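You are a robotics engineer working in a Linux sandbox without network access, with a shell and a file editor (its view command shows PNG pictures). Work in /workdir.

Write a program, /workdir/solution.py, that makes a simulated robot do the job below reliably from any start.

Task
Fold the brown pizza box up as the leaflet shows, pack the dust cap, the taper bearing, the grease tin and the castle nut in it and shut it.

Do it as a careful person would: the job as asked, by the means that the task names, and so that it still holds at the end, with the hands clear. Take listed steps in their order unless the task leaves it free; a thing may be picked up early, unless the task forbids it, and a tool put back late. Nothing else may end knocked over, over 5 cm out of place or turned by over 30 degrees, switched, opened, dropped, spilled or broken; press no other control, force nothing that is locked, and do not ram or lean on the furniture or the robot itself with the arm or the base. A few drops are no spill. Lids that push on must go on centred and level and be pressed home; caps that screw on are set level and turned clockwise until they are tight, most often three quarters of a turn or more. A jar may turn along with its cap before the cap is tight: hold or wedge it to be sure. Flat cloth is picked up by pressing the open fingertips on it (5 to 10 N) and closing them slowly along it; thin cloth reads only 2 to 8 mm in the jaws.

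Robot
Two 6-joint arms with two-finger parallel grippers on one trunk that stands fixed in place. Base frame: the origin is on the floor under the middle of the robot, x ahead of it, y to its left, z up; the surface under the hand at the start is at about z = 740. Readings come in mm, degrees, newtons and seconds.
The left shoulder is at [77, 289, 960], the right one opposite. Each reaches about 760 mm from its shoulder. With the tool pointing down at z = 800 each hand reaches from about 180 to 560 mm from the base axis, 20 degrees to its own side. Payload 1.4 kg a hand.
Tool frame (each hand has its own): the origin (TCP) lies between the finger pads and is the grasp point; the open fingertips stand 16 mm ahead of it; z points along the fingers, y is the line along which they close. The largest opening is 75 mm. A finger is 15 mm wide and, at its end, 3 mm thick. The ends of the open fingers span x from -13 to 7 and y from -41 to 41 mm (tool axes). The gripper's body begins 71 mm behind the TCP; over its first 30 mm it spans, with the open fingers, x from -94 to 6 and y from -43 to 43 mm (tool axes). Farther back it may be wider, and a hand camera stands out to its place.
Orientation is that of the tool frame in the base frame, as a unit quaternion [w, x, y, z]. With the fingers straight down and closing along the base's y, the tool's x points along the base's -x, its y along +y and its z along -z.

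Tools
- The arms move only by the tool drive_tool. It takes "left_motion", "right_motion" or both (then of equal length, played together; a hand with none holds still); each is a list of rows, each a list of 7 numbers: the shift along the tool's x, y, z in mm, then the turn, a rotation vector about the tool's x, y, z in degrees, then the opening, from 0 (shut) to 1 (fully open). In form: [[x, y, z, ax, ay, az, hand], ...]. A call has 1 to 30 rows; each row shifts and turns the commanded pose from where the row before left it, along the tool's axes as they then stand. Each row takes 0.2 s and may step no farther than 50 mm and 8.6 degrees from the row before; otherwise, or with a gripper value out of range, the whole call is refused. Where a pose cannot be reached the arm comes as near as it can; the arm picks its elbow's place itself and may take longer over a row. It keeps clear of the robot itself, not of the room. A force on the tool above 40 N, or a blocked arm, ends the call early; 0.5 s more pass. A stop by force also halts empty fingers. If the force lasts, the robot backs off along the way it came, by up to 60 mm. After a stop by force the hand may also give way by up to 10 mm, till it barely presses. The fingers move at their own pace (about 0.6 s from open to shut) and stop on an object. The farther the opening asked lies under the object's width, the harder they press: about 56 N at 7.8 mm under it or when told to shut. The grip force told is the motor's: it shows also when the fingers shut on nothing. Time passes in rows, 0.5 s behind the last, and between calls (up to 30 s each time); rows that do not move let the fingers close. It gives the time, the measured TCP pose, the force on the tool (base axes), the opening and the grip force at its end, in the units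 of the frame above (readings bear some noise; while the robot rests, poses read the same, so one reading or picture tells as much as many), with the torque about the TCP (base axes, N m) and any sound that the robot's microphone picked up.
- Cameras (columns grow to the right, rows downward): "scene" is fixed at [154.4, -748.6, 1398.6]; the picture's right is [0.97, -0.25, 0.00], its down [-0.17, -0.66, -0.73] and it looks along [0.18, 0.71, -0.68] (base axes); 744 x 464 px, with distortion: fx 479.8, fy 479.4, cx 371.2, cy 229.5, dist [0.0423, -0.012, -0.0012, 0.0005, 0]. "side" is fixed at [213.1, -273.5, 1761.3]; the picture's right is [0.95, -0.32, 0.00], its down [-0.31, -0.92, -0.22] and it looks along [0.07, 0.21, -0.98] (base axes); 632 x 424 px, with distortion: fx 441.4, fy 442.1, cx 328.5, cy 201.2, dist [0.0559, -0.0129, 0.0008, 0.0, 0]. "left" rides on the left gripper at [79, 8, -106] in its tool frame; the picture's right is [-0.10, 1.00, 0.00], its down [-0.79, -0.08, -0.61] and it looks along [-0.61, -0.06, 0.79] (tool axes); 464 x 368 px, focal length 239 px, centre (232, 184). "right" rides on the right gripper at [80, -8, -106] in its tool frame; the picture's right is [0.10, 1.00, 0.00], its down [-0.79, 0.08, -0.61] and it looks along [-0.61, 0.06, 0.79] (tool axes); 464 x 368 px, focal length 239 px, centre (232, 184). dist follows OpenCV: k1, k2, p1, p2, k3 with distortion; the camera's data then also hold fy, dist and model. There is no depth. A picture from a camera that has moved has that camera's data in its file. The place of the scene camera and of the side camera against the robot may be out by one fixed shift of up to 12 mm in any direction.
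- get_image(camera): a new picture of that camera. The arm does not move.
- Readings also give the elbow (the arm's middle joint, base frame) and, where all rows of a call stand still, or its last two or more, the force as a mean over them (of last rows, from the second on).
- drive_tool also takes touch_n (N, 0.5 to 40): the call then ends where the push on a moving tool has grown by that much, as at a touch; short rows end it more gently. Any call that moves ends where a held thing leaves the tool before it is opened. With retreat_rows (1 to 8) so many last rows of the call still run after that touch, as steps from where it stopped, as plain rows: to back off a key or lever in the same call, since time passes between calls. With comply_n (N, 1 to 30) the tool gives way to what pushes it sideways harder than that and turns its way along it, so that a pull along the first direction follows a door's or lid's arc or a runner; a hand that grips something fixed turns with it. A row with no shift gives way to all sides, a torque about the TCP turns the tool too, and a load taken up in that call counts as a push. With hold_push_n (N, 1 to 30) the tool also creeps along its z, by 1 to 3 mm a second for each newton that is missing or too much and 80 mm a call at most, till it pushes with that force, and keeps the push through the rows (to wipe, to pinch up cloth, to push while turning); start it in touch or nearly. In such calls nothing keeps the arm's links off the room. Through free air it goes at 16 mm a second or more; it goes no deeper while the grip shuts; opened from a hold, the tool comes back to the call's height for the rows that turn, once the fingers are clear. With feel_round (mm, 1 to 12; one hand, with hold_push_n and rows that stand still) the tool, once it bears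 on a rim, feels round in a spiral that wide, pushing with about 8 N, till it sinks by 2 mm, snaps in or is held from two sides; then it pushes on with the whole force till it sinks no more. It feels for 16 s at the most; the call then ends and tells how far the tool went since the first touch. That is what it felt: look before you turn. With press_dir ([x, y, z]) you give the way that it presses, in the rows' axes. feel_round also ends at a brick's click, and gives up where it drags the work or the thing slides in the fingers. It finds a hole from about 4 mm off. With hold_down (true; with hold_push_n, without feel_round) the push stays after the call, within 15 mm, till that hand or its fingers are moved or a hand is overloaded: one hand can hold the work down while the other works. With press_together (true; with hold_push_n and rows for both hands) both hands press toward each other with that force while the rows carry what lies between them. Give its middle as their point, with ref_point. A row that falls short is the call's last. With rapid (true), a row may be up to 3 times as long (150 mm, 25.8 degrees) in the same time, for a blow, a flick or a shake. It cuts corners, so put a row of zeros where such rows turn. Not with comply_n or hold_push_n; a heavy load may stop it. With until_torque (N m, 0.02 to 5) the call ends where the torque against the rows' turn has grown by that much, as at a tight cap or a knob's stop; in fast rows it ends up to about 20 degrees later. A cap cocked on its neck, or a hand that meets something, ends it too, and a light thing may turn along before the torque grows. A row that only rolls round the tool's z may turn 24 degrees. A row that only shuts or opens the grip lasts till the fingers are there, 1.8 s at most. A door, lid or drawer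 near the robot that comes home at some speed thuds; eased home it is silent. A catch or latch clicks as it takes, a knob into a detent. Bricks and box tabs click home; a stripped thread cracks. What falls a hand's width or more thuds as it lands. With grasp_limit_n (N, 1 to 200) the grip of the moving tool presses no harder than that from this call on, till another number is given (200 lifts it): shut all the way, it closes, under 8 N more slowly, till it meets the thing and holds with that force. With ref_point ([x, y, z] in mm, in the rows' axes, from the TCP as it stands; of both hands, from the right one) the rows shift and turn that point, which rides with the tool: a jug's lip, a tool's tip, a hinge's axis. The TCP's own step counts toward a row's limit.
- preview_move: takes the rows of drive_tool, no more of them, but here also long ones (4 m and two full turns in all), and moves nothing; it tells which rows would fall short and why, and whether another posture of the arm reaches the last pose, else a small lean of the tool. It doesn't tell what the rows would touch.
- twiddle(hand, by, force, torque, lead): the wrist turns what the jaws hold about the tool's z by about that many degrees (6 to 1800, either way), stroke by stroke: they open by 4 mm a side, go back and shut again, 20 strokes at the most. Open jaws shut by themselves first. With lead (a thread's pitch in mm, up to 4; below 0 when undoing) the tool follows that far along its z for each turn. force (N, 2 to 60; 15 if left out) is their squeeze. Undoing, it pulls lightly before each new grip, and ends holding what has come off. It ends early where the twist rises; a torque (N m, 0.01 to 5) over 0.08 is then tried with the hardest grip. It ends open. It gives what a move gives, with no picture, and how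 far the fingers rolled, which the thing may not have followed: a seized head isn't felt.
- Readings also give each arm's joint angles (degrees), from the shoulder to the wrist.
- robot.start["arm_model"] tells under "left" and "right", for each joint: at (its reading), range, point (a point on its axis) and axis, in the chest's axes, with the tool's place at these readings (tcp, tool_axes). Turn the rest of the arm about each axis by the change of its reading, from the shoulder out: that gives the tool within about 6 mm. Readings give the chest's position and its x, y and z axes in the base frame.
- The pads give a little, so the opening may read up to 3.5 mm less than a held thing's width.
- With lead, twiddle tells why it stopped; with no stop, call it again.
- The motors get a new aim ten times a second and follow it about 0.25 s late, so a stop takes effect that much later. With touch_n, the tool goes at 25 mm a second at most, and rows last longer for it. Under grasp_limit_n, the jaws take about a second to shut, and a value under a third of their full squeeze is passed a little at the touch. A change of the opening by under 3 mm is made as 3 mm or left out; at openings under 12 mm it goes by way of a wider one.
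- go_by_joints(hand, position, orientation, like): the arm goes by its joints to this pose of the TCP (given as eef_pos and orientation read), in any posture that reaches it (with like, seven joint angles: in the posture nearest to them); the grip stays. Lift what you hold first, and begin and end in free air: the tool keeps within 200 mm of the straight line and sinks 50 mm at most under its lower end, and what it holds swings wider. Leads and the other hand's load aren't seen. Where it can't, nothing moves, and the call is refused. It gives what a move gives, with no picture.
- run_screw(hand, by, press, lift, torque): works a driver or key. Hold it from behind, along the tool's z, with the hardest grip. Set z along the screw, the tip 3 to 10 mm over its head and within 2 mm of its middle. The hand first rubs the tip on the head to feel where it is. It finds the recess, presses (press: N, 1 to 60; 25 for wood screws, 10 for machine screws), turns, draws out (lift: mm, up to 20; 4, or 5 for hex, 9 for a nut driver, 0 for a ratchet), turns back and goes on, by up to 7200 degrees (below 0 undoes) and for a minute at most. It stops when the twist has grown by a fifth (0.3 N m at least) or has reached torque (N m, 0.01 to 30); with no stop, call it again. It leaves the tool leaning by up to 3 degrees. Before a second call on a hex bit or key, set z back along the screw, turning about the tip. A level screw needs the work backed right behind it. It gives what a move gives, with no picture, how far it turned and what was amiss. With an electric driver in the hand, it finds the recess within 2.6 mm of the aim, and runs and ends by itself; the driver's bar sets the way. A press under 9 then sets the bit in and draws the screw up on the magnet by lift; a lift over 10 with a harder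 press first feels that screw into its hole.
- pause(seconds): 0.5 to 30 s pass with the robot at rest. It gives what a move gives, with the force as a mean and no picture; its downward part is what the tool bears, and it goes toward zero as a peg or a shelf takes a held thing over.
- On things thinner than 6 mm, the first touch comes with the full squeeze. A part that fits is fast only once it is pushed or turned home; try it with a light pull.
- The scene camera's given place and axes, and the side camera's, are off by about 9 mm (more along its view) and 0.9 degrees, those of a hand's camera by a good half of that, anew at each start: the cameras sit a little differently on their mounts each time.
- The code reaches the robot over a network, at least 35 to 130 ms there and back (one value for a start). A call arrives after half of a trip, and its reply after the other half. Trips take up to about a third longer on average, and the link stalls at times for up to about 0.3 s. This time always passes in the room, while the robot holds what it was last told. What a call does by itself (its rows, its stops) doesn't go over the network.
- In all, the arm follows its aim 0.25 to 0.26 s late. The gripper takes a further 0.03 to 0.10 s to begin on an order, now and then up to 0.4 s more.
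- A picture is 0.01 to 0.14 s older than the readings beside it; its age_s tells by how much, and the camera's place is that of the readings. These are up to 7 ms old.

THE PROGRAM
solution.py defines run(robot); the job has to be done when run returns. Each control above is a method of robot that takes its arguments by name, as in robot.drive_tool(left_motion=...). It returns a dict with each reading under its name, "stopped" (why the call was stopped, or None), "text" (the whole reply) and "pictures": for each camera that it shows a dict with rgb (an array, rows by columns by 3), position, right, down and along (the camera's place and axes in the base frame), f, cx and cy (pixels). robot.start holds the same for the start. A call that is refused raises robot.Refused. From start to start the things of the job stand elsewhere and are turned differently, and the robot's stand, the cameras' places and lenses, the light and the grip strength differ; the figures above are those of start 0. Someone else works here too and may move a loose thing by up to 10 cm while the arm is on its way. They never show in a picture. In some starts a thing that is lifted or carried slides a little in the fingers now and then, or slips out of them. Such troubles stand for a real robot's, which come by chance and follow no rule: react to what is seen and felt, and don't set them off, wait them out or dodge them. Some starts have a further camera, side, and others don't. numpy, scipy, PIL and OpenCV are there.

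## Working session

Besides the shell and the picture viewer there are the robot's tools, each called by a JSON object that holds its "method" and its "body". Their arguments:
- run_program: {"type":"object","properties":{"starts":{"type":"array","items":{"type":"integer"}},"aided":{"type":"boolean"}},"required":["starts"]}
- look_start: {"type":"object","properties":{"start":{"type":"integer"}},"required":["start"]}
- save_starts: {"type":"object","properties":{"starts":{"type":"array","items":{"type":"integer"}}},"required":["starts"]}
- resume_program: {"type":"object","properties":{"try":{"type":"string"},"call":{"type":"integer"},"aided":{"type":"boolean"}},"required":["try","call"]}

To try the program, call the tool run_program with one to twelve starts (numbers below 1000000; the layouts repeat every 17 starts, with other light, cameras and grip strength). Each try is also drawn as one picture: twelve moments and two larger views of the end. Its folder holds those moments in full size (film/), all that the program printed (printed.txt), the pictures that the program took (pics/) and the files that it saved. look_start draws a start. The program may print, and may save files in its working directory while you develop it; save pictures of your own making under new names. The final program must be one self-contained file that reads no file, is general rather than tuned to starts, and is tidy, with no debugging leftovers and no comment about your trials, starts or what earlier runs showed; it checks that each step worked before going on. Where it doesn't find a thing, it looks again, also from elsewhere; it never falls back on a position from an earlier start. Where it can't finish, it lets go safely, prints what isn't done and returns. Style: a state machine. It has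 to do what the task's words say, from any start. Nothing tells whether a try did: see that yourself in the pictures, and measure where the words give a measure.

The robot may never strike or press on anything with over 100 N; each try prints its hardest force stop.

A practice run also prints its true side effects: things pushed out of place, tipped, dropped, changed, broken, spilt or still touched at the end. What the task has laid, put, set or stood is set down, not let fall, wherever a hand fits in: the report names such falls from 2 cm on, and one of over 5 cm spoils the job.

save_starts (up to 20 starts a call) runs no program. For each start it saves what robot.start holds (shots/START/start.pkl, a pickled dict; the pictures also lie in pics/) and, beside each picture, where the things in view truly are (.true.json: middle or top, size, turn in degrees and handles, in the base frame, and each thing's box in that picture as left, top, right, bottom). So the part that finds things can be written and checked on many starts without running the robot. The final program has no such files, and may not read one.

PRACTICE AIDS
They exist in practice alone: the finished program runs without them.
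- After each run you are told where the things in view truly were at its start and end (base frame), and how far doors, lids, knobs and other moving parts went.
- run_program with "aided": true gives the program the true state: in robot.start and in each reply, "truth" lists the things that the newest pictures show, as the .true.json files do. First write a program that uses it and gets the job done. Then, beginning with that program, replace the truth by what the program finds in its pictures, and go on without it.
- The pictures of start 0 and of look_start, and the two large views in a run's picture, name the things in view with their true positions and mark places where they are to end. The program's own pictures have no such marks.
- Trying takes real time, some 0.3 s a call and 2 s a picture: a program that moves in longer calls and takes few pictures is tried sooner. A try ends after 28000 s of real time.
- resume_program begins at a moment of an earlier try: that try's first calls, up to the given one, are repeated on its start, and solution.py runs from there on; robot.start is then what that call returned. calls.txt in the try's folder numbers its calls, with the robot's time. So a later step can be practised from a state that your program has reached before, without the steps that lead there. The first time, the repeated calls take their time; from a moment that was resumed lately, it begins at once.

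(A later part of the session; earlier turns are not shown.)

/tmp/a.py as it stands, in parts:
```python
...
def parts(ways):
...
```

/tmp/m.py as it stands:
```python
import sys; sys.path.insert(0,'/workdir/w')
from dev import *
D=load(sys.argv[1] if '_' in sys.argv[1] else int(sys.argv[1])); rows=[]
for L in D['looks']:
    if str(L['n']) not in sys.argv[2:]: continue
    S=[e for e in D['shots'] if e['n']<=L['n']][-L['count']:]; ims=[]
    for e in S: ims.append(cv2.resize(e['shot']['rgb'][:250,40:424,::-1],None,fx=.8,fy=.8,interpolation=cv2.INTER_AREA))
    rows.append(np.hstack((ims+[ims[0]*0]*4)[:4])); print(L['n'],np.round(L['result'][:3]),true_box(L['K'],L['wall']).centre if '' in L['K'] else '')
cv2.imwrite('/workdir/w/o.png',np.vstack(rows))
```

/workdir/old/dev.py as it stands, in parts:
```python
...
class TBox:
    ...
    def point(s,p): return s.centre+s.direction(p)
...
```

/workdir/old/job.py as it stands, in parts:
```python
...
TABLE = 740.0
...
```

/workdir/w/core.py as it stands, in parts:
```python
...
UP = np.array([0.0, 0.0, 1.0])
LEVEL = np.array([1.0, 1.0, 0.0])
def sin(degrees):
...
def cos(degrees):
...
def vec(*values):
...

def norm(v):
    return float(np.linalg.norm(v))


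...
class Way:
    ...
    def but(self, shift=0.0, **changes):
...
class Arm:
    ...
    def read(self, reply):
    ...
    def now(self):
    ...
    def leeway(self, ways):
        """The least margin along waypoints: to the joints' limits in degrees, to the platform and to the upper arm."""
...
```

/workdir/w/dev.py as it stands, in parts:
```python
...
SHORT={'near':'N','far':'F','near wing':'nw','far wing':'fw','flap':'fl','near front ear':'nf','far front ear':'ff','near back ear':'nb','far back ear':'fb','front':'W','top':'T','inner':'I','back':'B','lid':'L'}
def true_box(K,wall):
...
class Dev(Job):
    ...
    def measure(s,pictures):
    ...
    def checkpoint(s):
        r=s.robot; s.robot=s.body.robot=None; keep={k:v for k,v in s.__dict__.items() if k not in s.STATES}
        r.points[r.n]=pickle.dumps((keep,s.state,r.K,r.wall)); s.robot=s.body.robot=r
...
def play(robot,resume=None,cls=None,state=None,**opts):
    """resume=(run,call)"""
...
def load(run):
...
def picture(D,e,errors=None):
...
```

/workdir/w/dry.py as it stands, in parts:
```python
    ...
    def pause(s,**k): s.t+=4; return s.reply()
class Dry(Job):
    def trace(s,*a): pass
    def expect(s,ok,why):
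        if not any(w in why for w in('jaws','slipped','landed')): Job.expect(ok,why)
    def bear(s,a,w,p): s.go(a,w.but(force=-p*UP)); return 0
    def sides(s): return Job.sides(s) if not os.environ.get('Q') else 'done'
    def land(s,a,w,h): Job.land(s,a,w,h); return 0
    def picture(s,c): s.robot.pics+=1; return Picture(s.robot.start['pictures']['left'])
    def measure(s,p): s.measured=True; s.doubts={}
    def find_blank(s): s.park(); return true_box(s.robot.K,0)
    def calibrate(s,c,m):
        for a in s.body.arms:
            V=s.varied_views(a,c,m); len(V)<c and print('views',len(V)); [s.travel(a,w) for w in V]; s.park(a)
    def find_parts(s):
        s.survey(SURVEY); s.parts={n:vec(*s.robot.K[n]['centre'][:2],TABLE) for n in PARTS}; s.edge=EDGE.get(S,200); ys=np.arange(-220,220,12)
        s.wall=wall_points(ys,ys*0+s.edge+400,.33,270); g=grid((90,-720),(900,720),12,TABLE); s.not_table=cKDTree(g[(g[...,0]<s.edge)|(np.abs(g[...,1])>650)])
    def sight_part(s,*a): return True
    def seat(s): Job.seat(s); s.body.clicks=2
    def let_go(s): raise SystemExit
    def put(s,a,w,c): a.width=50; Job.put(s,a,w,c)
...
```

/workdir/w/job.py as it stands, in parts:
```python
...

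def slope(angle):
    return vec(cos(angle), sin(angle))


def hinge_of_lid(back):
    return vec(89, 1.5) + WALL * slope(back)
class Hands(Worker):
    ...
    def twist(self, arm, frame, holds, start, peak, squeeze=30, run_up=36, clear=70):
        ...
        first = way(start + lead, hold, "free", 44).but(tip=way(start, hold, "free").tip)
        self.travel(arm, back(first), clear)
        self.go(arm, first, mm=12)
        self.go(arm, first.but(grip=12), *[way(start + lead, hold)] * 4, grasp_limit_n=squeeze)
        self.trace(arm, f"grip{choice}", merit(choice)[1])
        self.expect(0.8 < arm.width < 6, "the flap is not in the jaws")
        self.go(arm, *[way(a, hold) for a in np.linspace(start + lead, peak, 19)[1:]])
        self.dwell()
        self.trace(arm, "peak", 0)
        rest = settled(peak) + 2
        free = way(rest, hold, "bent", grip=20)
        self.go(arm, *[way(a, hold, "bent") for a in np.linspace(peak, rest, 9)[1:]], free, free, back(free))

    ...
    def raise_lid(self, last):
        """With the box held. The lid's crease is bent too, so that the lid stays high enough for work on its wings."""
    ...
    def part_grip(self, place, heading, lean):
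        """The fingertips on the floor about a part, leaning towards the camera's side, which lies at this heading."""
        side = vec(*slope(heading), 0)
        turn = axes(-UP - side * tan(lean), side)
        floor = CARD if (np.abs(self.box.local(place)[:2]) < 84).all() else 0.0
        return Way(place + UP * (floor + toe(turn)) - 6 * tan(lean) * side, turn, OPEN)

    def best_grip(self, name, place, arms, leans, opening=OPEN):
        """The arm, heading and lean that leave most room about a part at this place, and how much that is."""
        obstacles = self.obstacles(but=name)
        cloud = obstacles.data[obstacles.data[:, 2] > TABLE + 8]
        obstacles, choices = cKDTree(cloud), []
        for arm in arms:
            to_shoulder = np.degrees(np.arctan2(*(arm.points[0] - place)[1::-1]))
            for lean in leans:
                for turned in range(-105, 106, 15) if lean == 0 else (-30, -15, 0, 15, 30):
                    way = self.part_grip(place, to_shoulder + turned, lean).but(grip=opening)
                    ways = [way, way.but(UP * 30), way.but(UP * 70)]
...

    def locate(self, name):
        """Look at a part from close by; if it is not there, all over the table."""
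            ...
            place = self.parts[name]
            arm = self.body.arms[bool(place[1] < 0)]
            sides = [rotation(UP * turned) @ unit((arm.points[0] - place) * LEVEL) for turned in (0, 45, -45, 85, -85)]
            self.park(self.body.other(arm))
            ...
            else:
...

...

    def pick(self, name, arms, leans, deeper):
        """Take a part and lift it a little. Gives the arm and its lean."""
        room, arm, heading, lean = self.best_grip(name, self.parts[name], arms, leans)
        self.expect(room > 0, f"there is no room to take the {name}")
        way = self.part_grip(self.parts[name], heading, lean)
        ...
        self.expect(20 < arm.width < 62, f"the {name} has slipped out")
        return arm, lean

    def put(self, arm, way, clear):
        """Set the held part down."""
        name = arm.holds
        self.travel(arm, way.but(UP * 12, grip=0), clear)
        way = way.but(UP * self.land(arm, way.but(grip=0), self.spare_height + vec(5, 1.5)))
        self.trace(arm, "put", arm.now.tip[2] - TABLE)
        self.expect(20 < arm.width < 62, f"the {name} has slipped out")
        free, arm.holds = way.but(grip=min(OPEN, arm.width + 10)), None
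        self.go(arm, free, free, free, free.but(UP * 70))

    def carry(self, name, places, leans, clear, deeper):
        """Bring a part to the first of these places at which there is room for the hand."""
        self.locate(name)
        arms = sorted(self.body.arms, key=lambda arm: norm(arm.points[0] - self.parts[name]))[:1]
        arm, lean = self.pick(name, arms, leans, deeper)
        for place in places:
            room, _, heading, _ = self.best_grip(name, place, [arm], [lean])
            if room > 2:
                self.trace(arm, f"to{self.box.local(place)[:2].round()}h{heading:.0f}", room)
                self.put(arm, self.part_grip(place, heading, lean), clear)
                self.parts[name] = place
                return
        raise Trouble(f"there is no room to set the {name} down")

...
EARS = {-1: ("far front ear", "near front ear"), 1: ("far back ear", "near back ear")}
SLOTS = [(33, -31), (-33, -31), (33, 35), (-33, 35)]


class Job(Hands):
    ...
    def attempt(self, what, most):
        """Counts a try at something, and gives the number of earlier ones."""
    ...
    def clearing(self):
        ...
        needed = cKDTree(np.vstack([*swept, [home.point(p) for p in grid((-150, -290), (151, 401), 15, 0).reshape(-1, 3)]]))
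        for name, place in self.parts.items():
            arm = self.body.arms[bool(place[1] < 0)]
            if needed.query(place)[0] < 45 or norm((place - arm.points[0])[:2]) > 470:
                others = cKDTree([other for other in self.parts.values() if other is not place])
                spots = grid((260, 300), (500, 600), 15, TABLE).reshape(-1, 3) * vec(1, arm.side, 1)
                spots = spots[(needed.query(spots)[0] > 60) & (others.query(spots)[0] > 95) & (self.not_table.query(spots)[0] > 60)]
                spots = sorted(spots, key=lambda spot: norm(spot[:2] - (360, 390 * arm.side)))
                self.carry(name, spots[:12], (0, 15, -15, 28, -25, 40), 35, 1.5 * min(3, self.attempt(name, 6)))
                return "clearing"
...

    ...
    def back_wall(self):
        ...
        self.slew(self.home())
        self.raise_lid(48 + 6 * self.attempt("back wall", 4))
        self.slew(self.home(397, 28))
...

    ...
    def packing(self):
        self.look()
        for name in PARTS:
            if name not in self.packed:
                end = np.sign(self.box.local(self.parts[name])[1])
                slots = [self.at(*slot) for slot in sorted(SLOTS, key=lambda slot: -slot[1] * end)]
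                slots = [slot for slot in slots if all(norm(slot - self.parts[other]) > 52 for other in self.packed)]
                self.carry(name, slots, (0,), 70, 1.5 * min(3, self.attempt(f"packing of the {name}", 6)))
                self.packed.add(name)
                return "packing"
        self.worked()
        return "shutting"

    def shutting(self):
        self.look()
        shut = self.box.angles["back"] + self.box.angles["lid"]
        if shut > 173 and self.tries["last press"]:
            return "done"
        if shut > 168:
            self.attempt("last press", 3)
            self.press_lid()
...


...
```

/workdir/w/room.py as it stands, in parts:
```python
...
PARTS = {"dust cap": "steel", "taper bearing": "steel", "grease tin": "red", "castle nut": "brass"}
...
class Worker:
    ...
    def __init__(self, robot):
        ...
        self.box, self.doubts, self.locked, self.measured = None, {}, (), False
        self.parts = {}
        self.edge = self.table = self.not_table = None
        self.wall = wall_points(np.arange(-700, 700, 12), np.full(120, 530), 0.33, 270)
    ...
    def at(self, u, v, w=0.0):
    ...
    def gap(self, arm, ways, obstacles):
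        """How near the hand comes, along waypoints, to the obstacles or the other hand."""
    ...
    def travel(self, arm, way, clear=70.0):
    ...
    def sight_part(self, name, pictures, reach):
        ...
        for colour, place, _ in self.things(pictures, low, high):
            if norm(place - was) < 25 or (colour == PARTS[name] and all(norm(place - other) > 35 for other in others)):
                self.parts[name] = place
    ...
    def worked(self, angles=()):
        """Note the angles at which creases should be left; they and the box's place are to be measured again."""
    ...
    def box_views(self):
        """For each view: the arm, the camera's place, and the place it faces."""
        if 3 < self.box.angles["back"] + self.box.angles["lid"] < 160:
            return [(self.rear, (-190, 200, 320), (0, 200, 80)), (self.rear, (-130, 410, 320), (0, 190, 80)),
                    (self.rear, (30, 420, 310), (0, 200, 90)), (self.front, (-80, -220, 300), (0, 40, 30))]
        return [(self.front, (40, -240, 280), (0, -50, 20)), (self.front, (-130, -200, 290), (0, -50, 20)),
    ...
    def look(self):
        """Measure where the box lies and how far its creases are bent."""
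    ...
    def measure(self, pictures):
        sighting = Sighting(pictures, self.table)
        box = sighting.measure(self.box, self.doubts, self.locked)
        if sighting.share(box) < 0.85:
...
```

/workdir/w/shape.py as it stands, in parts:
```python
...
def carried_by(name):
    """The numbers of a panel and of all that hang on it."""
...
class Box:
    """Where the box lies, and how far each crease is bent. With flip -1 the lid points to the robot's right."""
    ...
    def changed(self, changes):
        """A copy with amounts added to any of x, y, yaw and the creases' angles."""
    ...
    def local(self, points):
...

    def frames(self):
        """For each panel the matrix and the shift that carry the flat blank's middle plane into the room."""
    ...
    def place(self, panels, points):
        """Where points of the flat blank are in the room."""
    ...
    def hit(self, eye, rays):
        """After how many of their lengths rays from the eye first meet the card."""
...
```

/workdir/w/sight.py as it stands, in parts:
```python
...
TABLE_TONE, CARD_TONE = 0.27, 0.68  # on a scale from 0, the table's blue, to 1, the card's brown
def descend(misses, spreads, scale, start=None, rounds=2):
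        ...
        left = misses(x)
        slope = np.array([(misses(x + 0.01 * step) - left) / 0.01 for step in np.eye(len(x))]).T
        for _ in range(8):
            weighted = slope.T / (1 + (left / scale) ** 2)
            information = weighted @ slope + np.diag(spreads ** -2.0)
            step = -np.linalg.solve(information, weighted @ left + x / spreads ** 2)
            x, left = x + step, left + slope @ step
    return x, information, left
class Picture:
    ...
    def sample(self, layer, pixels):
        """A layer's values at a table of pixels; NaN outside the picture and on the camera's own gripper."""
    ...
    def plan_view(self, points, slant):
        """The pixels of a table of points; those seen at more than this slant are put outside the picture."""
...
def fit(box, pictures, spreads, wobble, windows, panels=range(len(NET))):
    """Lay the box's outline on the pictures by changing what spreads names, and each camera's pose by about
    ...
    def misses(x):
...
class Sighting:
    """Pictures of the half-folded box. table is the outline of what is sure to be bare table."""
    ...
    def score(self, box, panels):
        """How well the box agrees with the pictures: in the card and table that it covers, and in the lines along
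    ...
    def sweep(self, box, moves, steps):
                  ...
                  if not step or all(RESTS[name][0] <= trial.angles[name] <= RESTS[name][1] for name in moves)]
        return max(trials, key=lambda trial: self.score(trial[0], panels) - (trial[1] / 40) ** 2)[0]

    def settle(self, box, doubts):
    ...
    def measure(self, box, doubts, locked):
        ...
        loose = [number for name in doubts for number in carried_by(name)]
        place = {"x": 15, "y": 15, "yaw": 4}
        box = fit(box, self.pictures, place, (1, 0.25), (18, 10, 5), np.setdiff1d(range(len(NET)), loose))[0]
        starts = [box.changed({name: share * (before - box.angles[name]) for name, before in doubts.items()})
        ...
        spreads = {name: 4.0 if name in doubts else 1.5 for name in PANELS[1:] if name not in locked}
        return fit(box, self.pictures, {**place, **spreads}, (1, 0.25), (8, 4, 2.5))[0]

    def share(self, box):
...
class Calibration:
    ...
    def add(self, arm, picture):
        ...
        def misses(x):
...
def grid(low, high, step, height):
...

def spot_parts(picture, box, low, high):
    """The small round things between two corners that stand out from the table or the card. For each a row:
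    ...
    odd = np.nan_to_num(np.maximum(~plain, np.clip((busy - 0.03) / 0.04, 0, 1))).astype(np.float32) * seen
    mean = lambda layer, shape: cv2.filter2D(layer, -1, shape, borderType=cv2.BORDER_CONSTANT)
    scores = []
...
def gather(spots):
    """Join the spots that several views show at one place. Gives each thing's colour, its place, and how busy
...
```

```bash
cd /workdir; export OMP_NUM_THREADS=1 OPENBLAS_NUM_THREADS=1; cat > w/reg.py <<'E'
"""regression of measure over recorded looks: reg.py RUN_startS..."""
import sys; sys.path.insert(0,'/workdir/w')
from dev import *
for run in sys.argv[1:]:
    D=load(run); out=[]; errs=[]; t=time.time()
    for L in D['looks']:
        if not L['doubts'] or '' not in L['K']: continue
        T=true_box(L['K'],L['wall']); S=[e for e in D['shots'] if e['n']<=L['n']][-L['count']:]
        G=Sighting([picture(D,e) for e in S],L['table']); B=G.measure(Box(*L['prior']),L['doubts'],L['locked'])
        errs+=[abs(B.angles[n]-T.angles[n]) for n in L['doubts']]
        bad=[f'{SHORT[n]}{T.angles[n]:.0f}{B.angles[n]-T.angles[n]:+.0f}' for n in T.angles if abs(B.angles[n]-T.angles[n])>4]
        if bad: out+=[f'[{L["n"]}',*bad]
    print(run,f'{time.time()-t:.0f}s mean {np.mean(errs):.1f}',*out,flush=True)
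E
reg(){ (python3 w/reg.py 073_start17 073_start20 > /tmp/a.txt 2>&1 & python3 w/reg.py 073_start28 068_start9 > /tmp/b.txt 2>&1; wait); cat /tmp/a.txt /tmp/b.txt; }
reg
cat > /tmp/e.py <<'E'
p='/workdir/w/sight.py'; t=open(p).read()
t=t.replace("self.score(trial[0], panels) - (trial[1] / 40) ** 2)[0]","self.score(trial[0], panels) - min((trial[1] / 10) ** 2, 4 + abs(trial[1]) / 40))[0]")
t=t.replace('''        place = {"x": 15, "y": 15, "yaw": 4}
''','''        place, leaves = {"x": 15, "y": 15, "yaw": 4}, {name: box.angles[name] for name in doubts if len(carried_by(name)) == 1}
''')
t=t.replace('''        return fit(box, self.pictures, {**place, **spreads}, (1, 0.25), (8, 4, 2.5))[0]
''','''        box = fit(box, self.pictures, {**place, **spreads}, (1, 0.25), (8, 4, 2.5))[0]
        if leaves:
            box = self.settle(box.changed({name: angle - box.angles[name] for name, angle in leaves.items()}), leaves)
            box = fit(box, self.pictures, {**place, **spreads}, (1, 0.25), (4, 2.5))[0]
        return box
''')
open(p,'w').write(t)
E
python3 /tmp/e.py; reg
```

```text
073_start17 71s mean 3.1 [329 nf88+4 [363 nf88+4 [384 T1-11 I-0+11 [413 T54+12 I41-12 [492 nw91-21 [652 fl89+26 [666 fl87+28 nb90-5
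073_start20 63s mean 2.4 [459 T54+13 I47-17 [659 fl89+29 [673 fl88+30
073_start28 54s mean 2.2 [467 T1+6 I0-6 [669 fl89+25 fb89-4 [683 fl87+28 fb90-5
068_start9 61s mean 1.6 [470 I-0-5 [669 fl89+25 fb90-4 [683 fl88+26 nb90-4 fb90-5
073_start17 80s mean 2.1 [363 nf88+4 [384 T1-11 I-0+9 [413 T54+11 I41-11 [652 fl89+10 nb90-5 fb90-4 [666 fl87+28 nb90-5
073_start20 70s mean 1.8 [459 T54+10 I47-14 [659 fl89+11 [673 fl88+30
073_start28 63s mean 1.8 [467 T1+5 I0-6 [669 fl89+10 fb89-5 [683 fl87+28 fb90-5
068_start9 68s mean 1.2 [669 fl89+9 nb89-4 fb90-5 [683 fl88+26 nb90-4 fb90-5
```

```bash
cd /workdir; for s in 18 28 21 23 27; do sed -n 2,7p runs/072_start$s/printed.txt | grep -v placing | cut -c1-200; done; grep -c . runs/073_start28/calls.txt
```

```text
#0 finding t0 cal20 edge 260 foot 720 cap1,3 bea2,1 tin-6,-3 nut-3,-4 
#75 clearing t135 cap-0,0 
!clearing: stopped in row 5 (right hand): the held thing left the tool cap1,1 
!clearing: the dust cap is not in the jaws bea-0,-0 nut-3,0 
#0 finding t0 cal20 edge 266 foot 600 cap1,-1 bea1,-2 tin2,0 nut-1,-1 
#75 clearing t134 nut-1,-0 cap-0,1 bea2,-0 tin2,-0 
!clearing: stopped in row 5 (left hand): the held thing left the tool 
!drawing back: the grease tin has slipped out tin1,0 
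#0 finding t0 cal20 edge 272 foot 678 cap0,1 bea-3,-0 tin3,2 nut-1,2 
#75 clearing t138 nut-1,1 cap1,2 bea-2,1 
!Not done: bring the blank within reach, fold the sides up, fold the ears in, roll the front wall over, fold the back wall up, fold the wings in, fold the flap in, pack th 
end #314 t658 cpu48
#0 finding t0 cal20 edge 218 foot 642 cap-0,3 bea-2,4 tin-3,2 nut-4,1 
#75 clearing t134 tin-3,0 bea-2,-0 
!Not done: bring the blank within reach, fold the sides up, fold the ears in, roll the front wall over, fold the back wall up, fold the wings in, fold the flap in, pack th 
end #312 t619 cpu30
#0 finding t0 cal17 edge 182 foot 600 cap-2,3 bea-1,4 tin1,0 nut-2,2 
#75 clearing t126 bea-3,3 nut-1,-1 tin2,-0 
!Not done: bring the blank within reach, fold the sides up, fold the ears in, roll the front wall over, fold the back wall up, fold the wings in, fold the flap in, pack th 
end #316 t611 cpu29
683
```

```bash
cd /workdir; export OMP_NUM_THREADS=1 OPENBLAS_NUM_THREADS=1; cat > /tmp/s.py <<'E'
import sys; sys.path.insert(0,'/workdir/w')
from dev import *
for run in sys.argv[1:]:
    D=load(run); last={}
    for e in D['shots']:
        for n in (*PARTS,''):
            if n in e['K']:
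                c=np.array(e['K'][n]['centre'])
                if n in last and norm(c-last[n])>6 and e['n']<200: print(run,e['n'],n or 'box',last[n],'->',c)
                last[n]=c
E
python3 /tmp/s.py 073_start28 072_start18 072_start28
```

```text
073_start28 91 dust cap [ 365. -376.  749.] -> [ 366. -402.  749.]
073_start28 106 taper bearing [ 600. -443.  749.] -> [ 439. -458.  749.]
073_start28 116 castle nut [314. 253. 749.] -> [323. 155. 749.]
073_start28 131 castle nut [323. 155. 749.] -> [327. 424. 749.]
073_start28 145 grease tin [396. 357. 749.] -> [427. 424. 750.]
073_start28 169 box [508. -46. 741.] -> [391.  46. 742.]
073_start28 191 box [391.  46. 742.] -> [378.  57. 742.]
072_start18 90 dust cap [ 426. -381.  749.] -> [ 392. -400.  749.]
072_start18 102 dust cap [ 392. -400.  749.] -> [ 410. -456.  749.]
072_start18 117 taper bearing [ 372. -290.  749.] -> [ 343. -483.  749.]
072_start18 131 castle nut [406. 390. 749.] -> [371. 403. 749.]
072_start18 148 box [509. 107. 741.] -> [389. -27. 742.]
072_start18 169 box [389. -27. 742.] -> [370. -71. 742.]
072_start28 92 castle nut [314. 253. 749.] -> [323. 422. 749.]
072_start28 106 dust cap [ 365. -376.  749.] -> [ 367. -401.  749.]
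072_start28 121 taper bearing [ 600. -443.  749.] -> [ 439. -459.  749.]
072_start28 136 grease tin [396. 357. 749.] -> [414. 404. 750.]
072_start28 152 grease tin [414. 404. 750.] -> [429. 424. 750.]
072_start28 171 box [508. -46. 741.] -> [384.  43. 742.]
072_start28 188 box [384.  43. 742.] -> [365.  67. 742.]
```

```bash
cd /workdir; export OMP_NUM_THREADS=1 OPENBLAS_NUM_THREADS=1; cat > /tmp/e.py <<'E'
p='/workdir/w/sight.py'; t=open(p).read()
a=t.index("def spot_parts("); b=t.index("    mean = lambda layer, shape")
t=t[:a]+'''def oddness(picture, box, points):
    """For a table of points: how unlike bare table or card each looks, whether it is seen at all, and the layers
    of tone, redness and busyness."""
    pixels = picture.plan_view(points, 1.3)
    layers = [picture.sample(layer, pixels) for layer in (picture.tone, picture.red, picture.busy)]
    (tone, red, busy), coarse = layers, points[::2, ::2] - picture.eye
    boxed = np.isfinite(box.hit(picture.eye, coarse.reshape(-1, 3))).reshape(coarse.shape[:2]).astype(np.uint8)
    boxed = cv2.resize(cv2.dilate(boxed, None), tone.shape[::-1]) > 0
    plain = (tone < TABLE_TONE) | (boxed & (tone > CARD_TONE) & (tone < 1.75) & (red < 0.24))
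    seen = np.isfinite(tone).astype(np.float32)
    return np.nan_to_num(np.maximum(~plain, np.clip((busy - 0.03) / 0.04, 0, 1))).astype(np.float32) * seen, seen, layers


def filled(picture, box, place):
    """How much of a small patch about a place something covers."""
    odd, seen, _ = oddness(picture, box, grid(place - 12, place + 13, 2.0, TABLE + 16))
    return odd.sum() / (seen.sum() + 20)


def spot_parts(picture, box, low, high):
    """The small round things between two corners that stand out from the table or the card. For each a row:
    x, y, how clearly it shows, and its tone, its redness and how busy its surface is."""
    points = grid(low, high, 2.0, TABLE + 10)
    odd, seen, layers = oddness(picture, box, points)
'''+t[b:]
open(p,'w').write(t)
E
python3 /tmp/e.py; cat > /tmp/s.py <<'E'
import sys; sys.path.insert(0,'/workdir/w')
from dev import *
for run,ns in (('073_start17',(441,626)),('073_start20',(487,633)),('073_start28',(497,643))):
  D=load(run)
  for L in D['looks']:
    if L['n'] not in ns: continue
    S=[e for e in D['shots'] if e['n']<=L['n']][-L['count']:]; P=[picture(D,e) for e in S]; R=Box(*L['result'])
    print(run,L['n'],*[np.array([100*filled(p,R,R.point(vec(*s,0))) for s in SLOTS]).round().astype(int) for p in P])
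    if L['n']>600: 
        for p in P: print('   ',[(c,R.local(pl)[:2].round()) for c,pl,b in gather(spot_parts(p,R,R.centre[:2]-120,R.centre[:2]+120))])
E
python3 /tmp/s.py; python3 /tmp/m.py 073_start28 643
```

```text
073_start17 441 [3 4 0 0] [5 0 0 0] [0 0 0 0] [0 0 0 0]
073_start17 626 [89 67 86 85] [ 0  0  0 76] [ 0  0 59  0] [89 46 79 86]
    [('brass', array([-35.,  39.])), ('brass', array([-36., -23.])), ('red', array([34., 36.])), ('steel', array([ 45., -44.]))]
    []
    []
    [('brass', array([-36.,  35.])), ('steel', array([ 36., -31.])), ('red', array([31., 35.]))]
073_start20 487 [5 1 0 0] [1 1 0 0] [0 0 0 0] [0 0 0 0]
073_start20 633 [89 68 82 82] [ 0  0  0 79] [ 0  0 52  0] [89 51 85 78]
    [('brass', array([-35.,  30.])), ('red', array([30., 30.])), ('brass', array([-27., -33.]))]
    []
    [('brass', array([59., 95.]))]
    [('brass', array([-37.,  29.])), ('brass', array([-30., -36.])), ('steel', array([ 32., -25.])), ('red', array([30., 34.]))]
073_start28 497 [0 0 0 0] [0 0 0 0] [0 0 0 0] [0 0 0 0]
073_start28 643 [78 86 89 64] [85 84 89 64] [ 0  0  0 65] [ 0  0 48  0]
    [('brass', array([-35., -35.])), ('red', array([ 35., -27.])), ('steel', array([24., 32.])), ('brass', array([-38.,  34.]))]
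    [('brass', array([-36., -30.])), ('steel', array([-40.,  35.])), ('steel', array([27., 27.]))]
    [('red', array([-47.,  82.]))]
    []
643 [388.  60.   2.] [380.  61. 740.]
```

View /workdir/w/o.png

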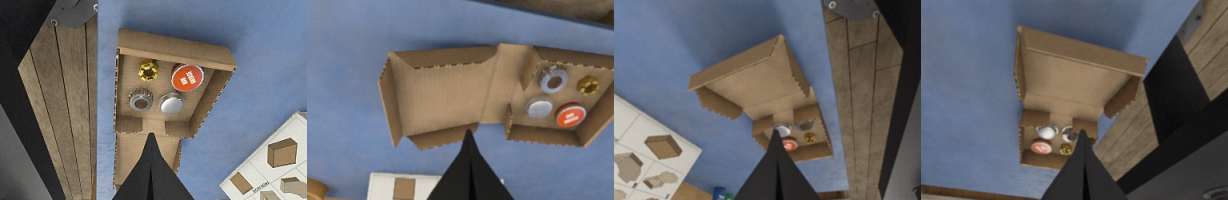

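```bash
cd /workdir; export OMP_NUM_THREADS=1 OPENBLAS_NUM_THREADS=1; cat > /tmp/e.py <<'E'
def sub(p,pairs):
    t=open(p).read()
    for a,b in pairs:
        assert t.count(a)==1,(t.count(a),a)
        t=t.replace(a,b)
    open(p,'w').write(t)
sub('/workdir/w/shape.py',[('''    def frames(self):''','''    def contains(self, place, margin=0.0):
        """Whether a place lies over the floor, by this margin."""
        return bool((np.abs(self.local(place)[:2]) < 84 - margin).all())

    def frames(self):''')])
sub('/workdir/w/room.py',[
('''        self.parts = {}
        self.edge''','''        self.parts, self.pictures = {}, []
        self.edge'''),
('''            if norm(place - was) < 25 or (colour == PARTS[name] and all(norm(place - other) > 35 for other in others)):''',
'''            likely = colour == PARTS[name] or norm(place - was) < 25 or self.box.contains(place, 10)
            if likely and all(norm(place - other) > 35 for other in others):'''),
('''        if 3 < self.box.angles["back"] + self.box.angles["lid"] < 160:
            return [(self.rear, (-190, 200, 320), (0, 200, 80)), (self.rear, (-130, 410, 320), (0, 190, 80)),
                    (self.rear, (30, 420, 310), (0, 200, 90)), (self.front, (-80, -220, 300), (0, 40, 30))]''',
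'''        raised = self.box.angles["back"] + self.box.angles["lid"]
        if 3 < raised < 160:
            along_lid = vec(130, 30) + 400 * slope(np.clip(raised + 3, 44, 66))
            return [(self.rear, (-190, 200, 320), (0, 200, 80)), (self.rear, (-130, 410, 320), (0, 190, 80)),
                    (self.rear, (20, *along_lid), (0, 200, 90)), (self.front, (-80, -220, 300), (0, 40, 30))]'''),
('''        sighting = Sighting(pictures, self.table)
''','''        self.pictures, sighting = pictures, Sighting(pictures, self.table)
'''),
])
sub('/workdir/w/core.py',[('''def norm(v):''','''def slope(degrees):
    return vec(cos(degrees), sin(degrees))


def norm(v):''')])
sub('/workdir/w/sight.py',[('''        slope = np.array([(misses(x + 0.01''','''        rates = np.array([(misses(x + 0.01'''),
('weighted = slope.T /','weighted = rates.T /'),('weighted @ slope +','weighted @ rates +'),('left + slope @ step','left + rates @ step')])
sub('/workdir/w/job.py',[
('''def slope(angle):
    return vec(cos(angle), sin(angle))


''',''),
('''        self.trace(arm, "peak", 0)
''','''        self.trace(arm, "peak", 0)
        self.expect(arm.width > 0.8, "the flap has slipped from the jaws")
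'''),
('CARD if (np.abs(self.box.local(place)[:2]) < 84).all() else 0.0','CARD if self.box.contains(place) else 0.0'),
('self.raise_lid(48 + 6 *','self.raise_lid(45 + 6 *'),
('''        """Bring a part to the first of these places at which there is room for the hand."""
        self.locate(name)
''','''        """Bring a part to the first of these places at which there is room for the hand."""
'''),
('''                self.put(arm, self.part_grip(place, heading, lean), clear)
                self.parts[name] = place
                return
''','''                return self.put(arm, self.part_grip(place, heading, lean), clear)
'''),
('''        name = arm.holds
        self.travel(arm, way.but(UP * 12, grip=0), clear)
        way = way.but(UP * self.land(arm, way.but(grip=0), self.spare_height + vec(5, 1.5)))
''','''        name = arm.holds
        try:
            self.travel(arm, way.but(UP * 12, grip=0), clear)
            way = way.but(UP * self.land(arm, way.but(grip=0), self.spare_height + vec(5, 1.5)))
        finally:
            self.parts[name] = (arm.now.tip - 6 * arm.now.turn[:, 2]) * LEVEL + TABLE * UP
'''),
('''        for name, place in self.parts.items():
            arm = self.body.arms[bool(place[1] < 0)]
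            if needed.query(place)[0] < 45 or norm((place - arm.points[0])[:2]) > 470:
                others = cKDTree([other for other in self.parts.values() if other is not place])
''','''        for name, place in self.parts.items():
            if needed.query(place)[0] < 45 or norm((place - self.nearest_arm(place).points[0])[:2]) > 470:
                self.locate(name)
                arm, others = self.nearest_arm(self.parts[name]), cKDTree([self.parts[other] for other in PARTS if other != name])
'''),
('''        arms = sorted(self.body.arms, key=lambda arm: norm(arm.points[0] - self.parts[name]))[:1]
        arm, lean = self.pick(name, arms, leans, deeper)
''','''        arm = self.nearest_arm(self.parts[name])
        lean = self.pick(arm, name, leans, deeper)
'''),
('room, _, heading, _ = self.best_grip(name, place, [arm], [lean])','room, heading, _ = self.best_grip(arm, name, place, [lean])'),
('''    def pick(self, name, arms, leans, deeper):
        """Take a part and lift it a little. Gives the arm and its lean."""
        room, arm, heading, lean = self.best_grip(name, self.parts[name], arms, leans)
''','''    def pick(self, arm, name, leans, deeper):
        """Take a part and lift it a little. Gives the hand's lean."""
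        room, heading, lean = self.best_grip(arm, name, self.parts[name], leans)
'''),
('        return arm, lean\n','        return lean\n'),
('''            arm = self.body.arms[bool(place[1] < 0)]
            sides''','''            arm = self.nearest_arm(place)
            sides'''),
('''        for name in PARTS:
            if name not in self.packed:
                end = np.sign(self.box.local(self.parts[name])[1])
                slots = [self.at(*slot) for slot in sorted(SLOTS, key=lambda slot: -slot[1] * end)]
                slots = [slot for slot in slots if all(norm(slot - self.parts[other]) > 52 for other in self.packed)]
                self.carry(name, slots, (0,), 70, 1.5 * min(3, self.attempt(f"packing of the {name}", 6)))
                self.packed.add(name)
                return "packing"
        self.worked()
        return "shutting"
''','''        for name in PARTS:
            if name not in self.packed:
                earlier = self.attempt(f"packing of the {name}", 6)
                self.locate(name)
                end = np.sign(self.box.local(self.parts[name])[1])
                slots = [self.at(*slot) for slot in sorted(SLOTS, key=lambda slot: -slot[1] * end)]
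                slots = [slot for slot in slots if all(norm(slot - self.parts[other]) > 52 for other in self.packed)]
                if earlier < 3 or not self.box.contains(self.parts[name], 30):
                    self.carry(name, slots, (0,) if earlier < 2 else LEANS, 70, 1.5 * min(3, earlier))
                self.packed.add(name)
                return "packing"
        self.worked()
        self.look()
        self.packed = {name for name, place in self.parts.items()
                       if max(filled(picture, self.box, place) for picture in self.pictures) > 0.25}
        return "shutting" if len(self.packed) == len(PARTS) else "packing"
'''),
('self.carry(name, spots[:12], (0, 15, -15, 28, -25, 40), 35,','self.carry(name, spots[:12], LEANS, 35,'),
('''(33, 35), (-33, 35)]
''','''(33, 35), (-33, 35)]
LEANS = (0, 15, -15, 28, -25, 40)
'''),
('''        if shut > 173 and self.tries["last press"]:
            return "done"
''','''        if shut > 173 and self.tries["last press"]:
            self.expect(self.box.angles["flap"] > 60, "the flap is not tucked in")
            return "done"
'''),
])
p='/workdir/w/job.py'; t=open(p).read()
a=t.index("    def best_grip("); b=t.index("    def locate(")
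t=t[:a]+'''    def nearest_arm(self, place):
        return self.body.arms[bool(place[1] < 0)]

    def best_grip(self, arm, name, place, leans):
        """The most room that the hand can have about a part at this place, and its heading and lean for that."""
        cloud = self.obstacles(but=name).data
        obstacles, choices = cKDTree(cloud[cloud[:, 2] > TABLE + 8]), []
        to_shoulder = np.degrees(np.arctan2(*(arm.points[0] - place)[1::-1]))
        for lean in leans:
            for turned in range(-105, 106, 15) if lean == 0 else (-30, -15, 0, 15, 30):
                way = self.part_grip(place, to_shoulder + turned, lean)
                ways = [way, way.but(UP * 30), way.but(UP * 70)]
                room = min(arm.leeway(ways), self.gap(arm, ways, obstacles) + 4, 14)
                choices.append((room - abs(lean) / 8 - abs(turned) / 60, room, to_shoulder + turned, lean))
        return max(choices)[1:]

'''+t[b:]
open(p,'w').write(t)
p='/workdir/w/dry.py'; t=open(p).read()
t=t.replace("s.measured=True; s.doubts={}","s.measured=True; s.doubts={}; s.pictures=p").replace("class Dry(Job):","import job; job.filled=lambda *a:1\nclass Dry(Job):")
open(p,'w').write(t)
p='/workdir/w/dev.py'; t=open(p).read()
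t=t.replace("if k not in s.STATES}","if k not in s.STATES}; keep['pictures']=[]")
open(p,'w').write(t)
E
python3 /tmp/e.py; cp /tmp/e.py /tmp/sub.py; sed -i '7,$d' /tmp/sub.py; (python3 w/dry.py 0 2 3 6 > /tmp/a.txt 2>&1 &  python3 w/dry.py 4 9 10 11 > /tmp/b.txt 2>&1; wait); cat /tmp/a.txt /tmp/b.txt
```

```text
0 t 1186 calls 445 pics 89 cpu 24 {'heave gap': -2, 'rock gap': -2} ['taper bearing', 'grease tin', 'castle nut']
2 t 1178 calls 446 pics 89 cpu 26 {'heave gap': -2, 'rock gap': -3} ['dust cap', 'taper bearing', 'castle nut']
3 t 1208 calls 458 pics 90 cpu 32 {'rock gap': 0} ['dust cap', 'taper bearing', 'grease tin', 'castle nut']
6 t 1164 calls 433 pics 88 cpu 28 {'heave gap': -3, 'rock gap': -3} ['taper bearing', 'grease tin']
4 t 1210 calls 460 pics 90 cpu 25 {'heave gap': -2, 'rock gap': -2} ['dust cap', 'taper bearing', 'grease tin', 'castle nut']
9 t 1191 calls 446 pics 89 cpu 26 {'heave gap': -2, 'rock gap': -2} ['dust cap', 'taper bearing', 'castle nut']
10 t 1198 calls 448 pics 89 cpu 28 {'heave gap': -2, 'rock gap': -2} ['taper bearing', 'grease tin', 'castle nut']
11 t 1217 calls 459 pics 90 cpu 30 {'heave gap': -2, 'rock gap': -3} ['dust cap', 'taper bearing', 'grease tin', 'castle nut']
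```

```bash
cd /workdir; cat > solution.py <<'E'
import sys; sys.path.insert(0,'/workdir/w')
from dev import *
def run(robot): play(robot,verbose=('rolled','pressed'))
E
```

```text
(no output)
```

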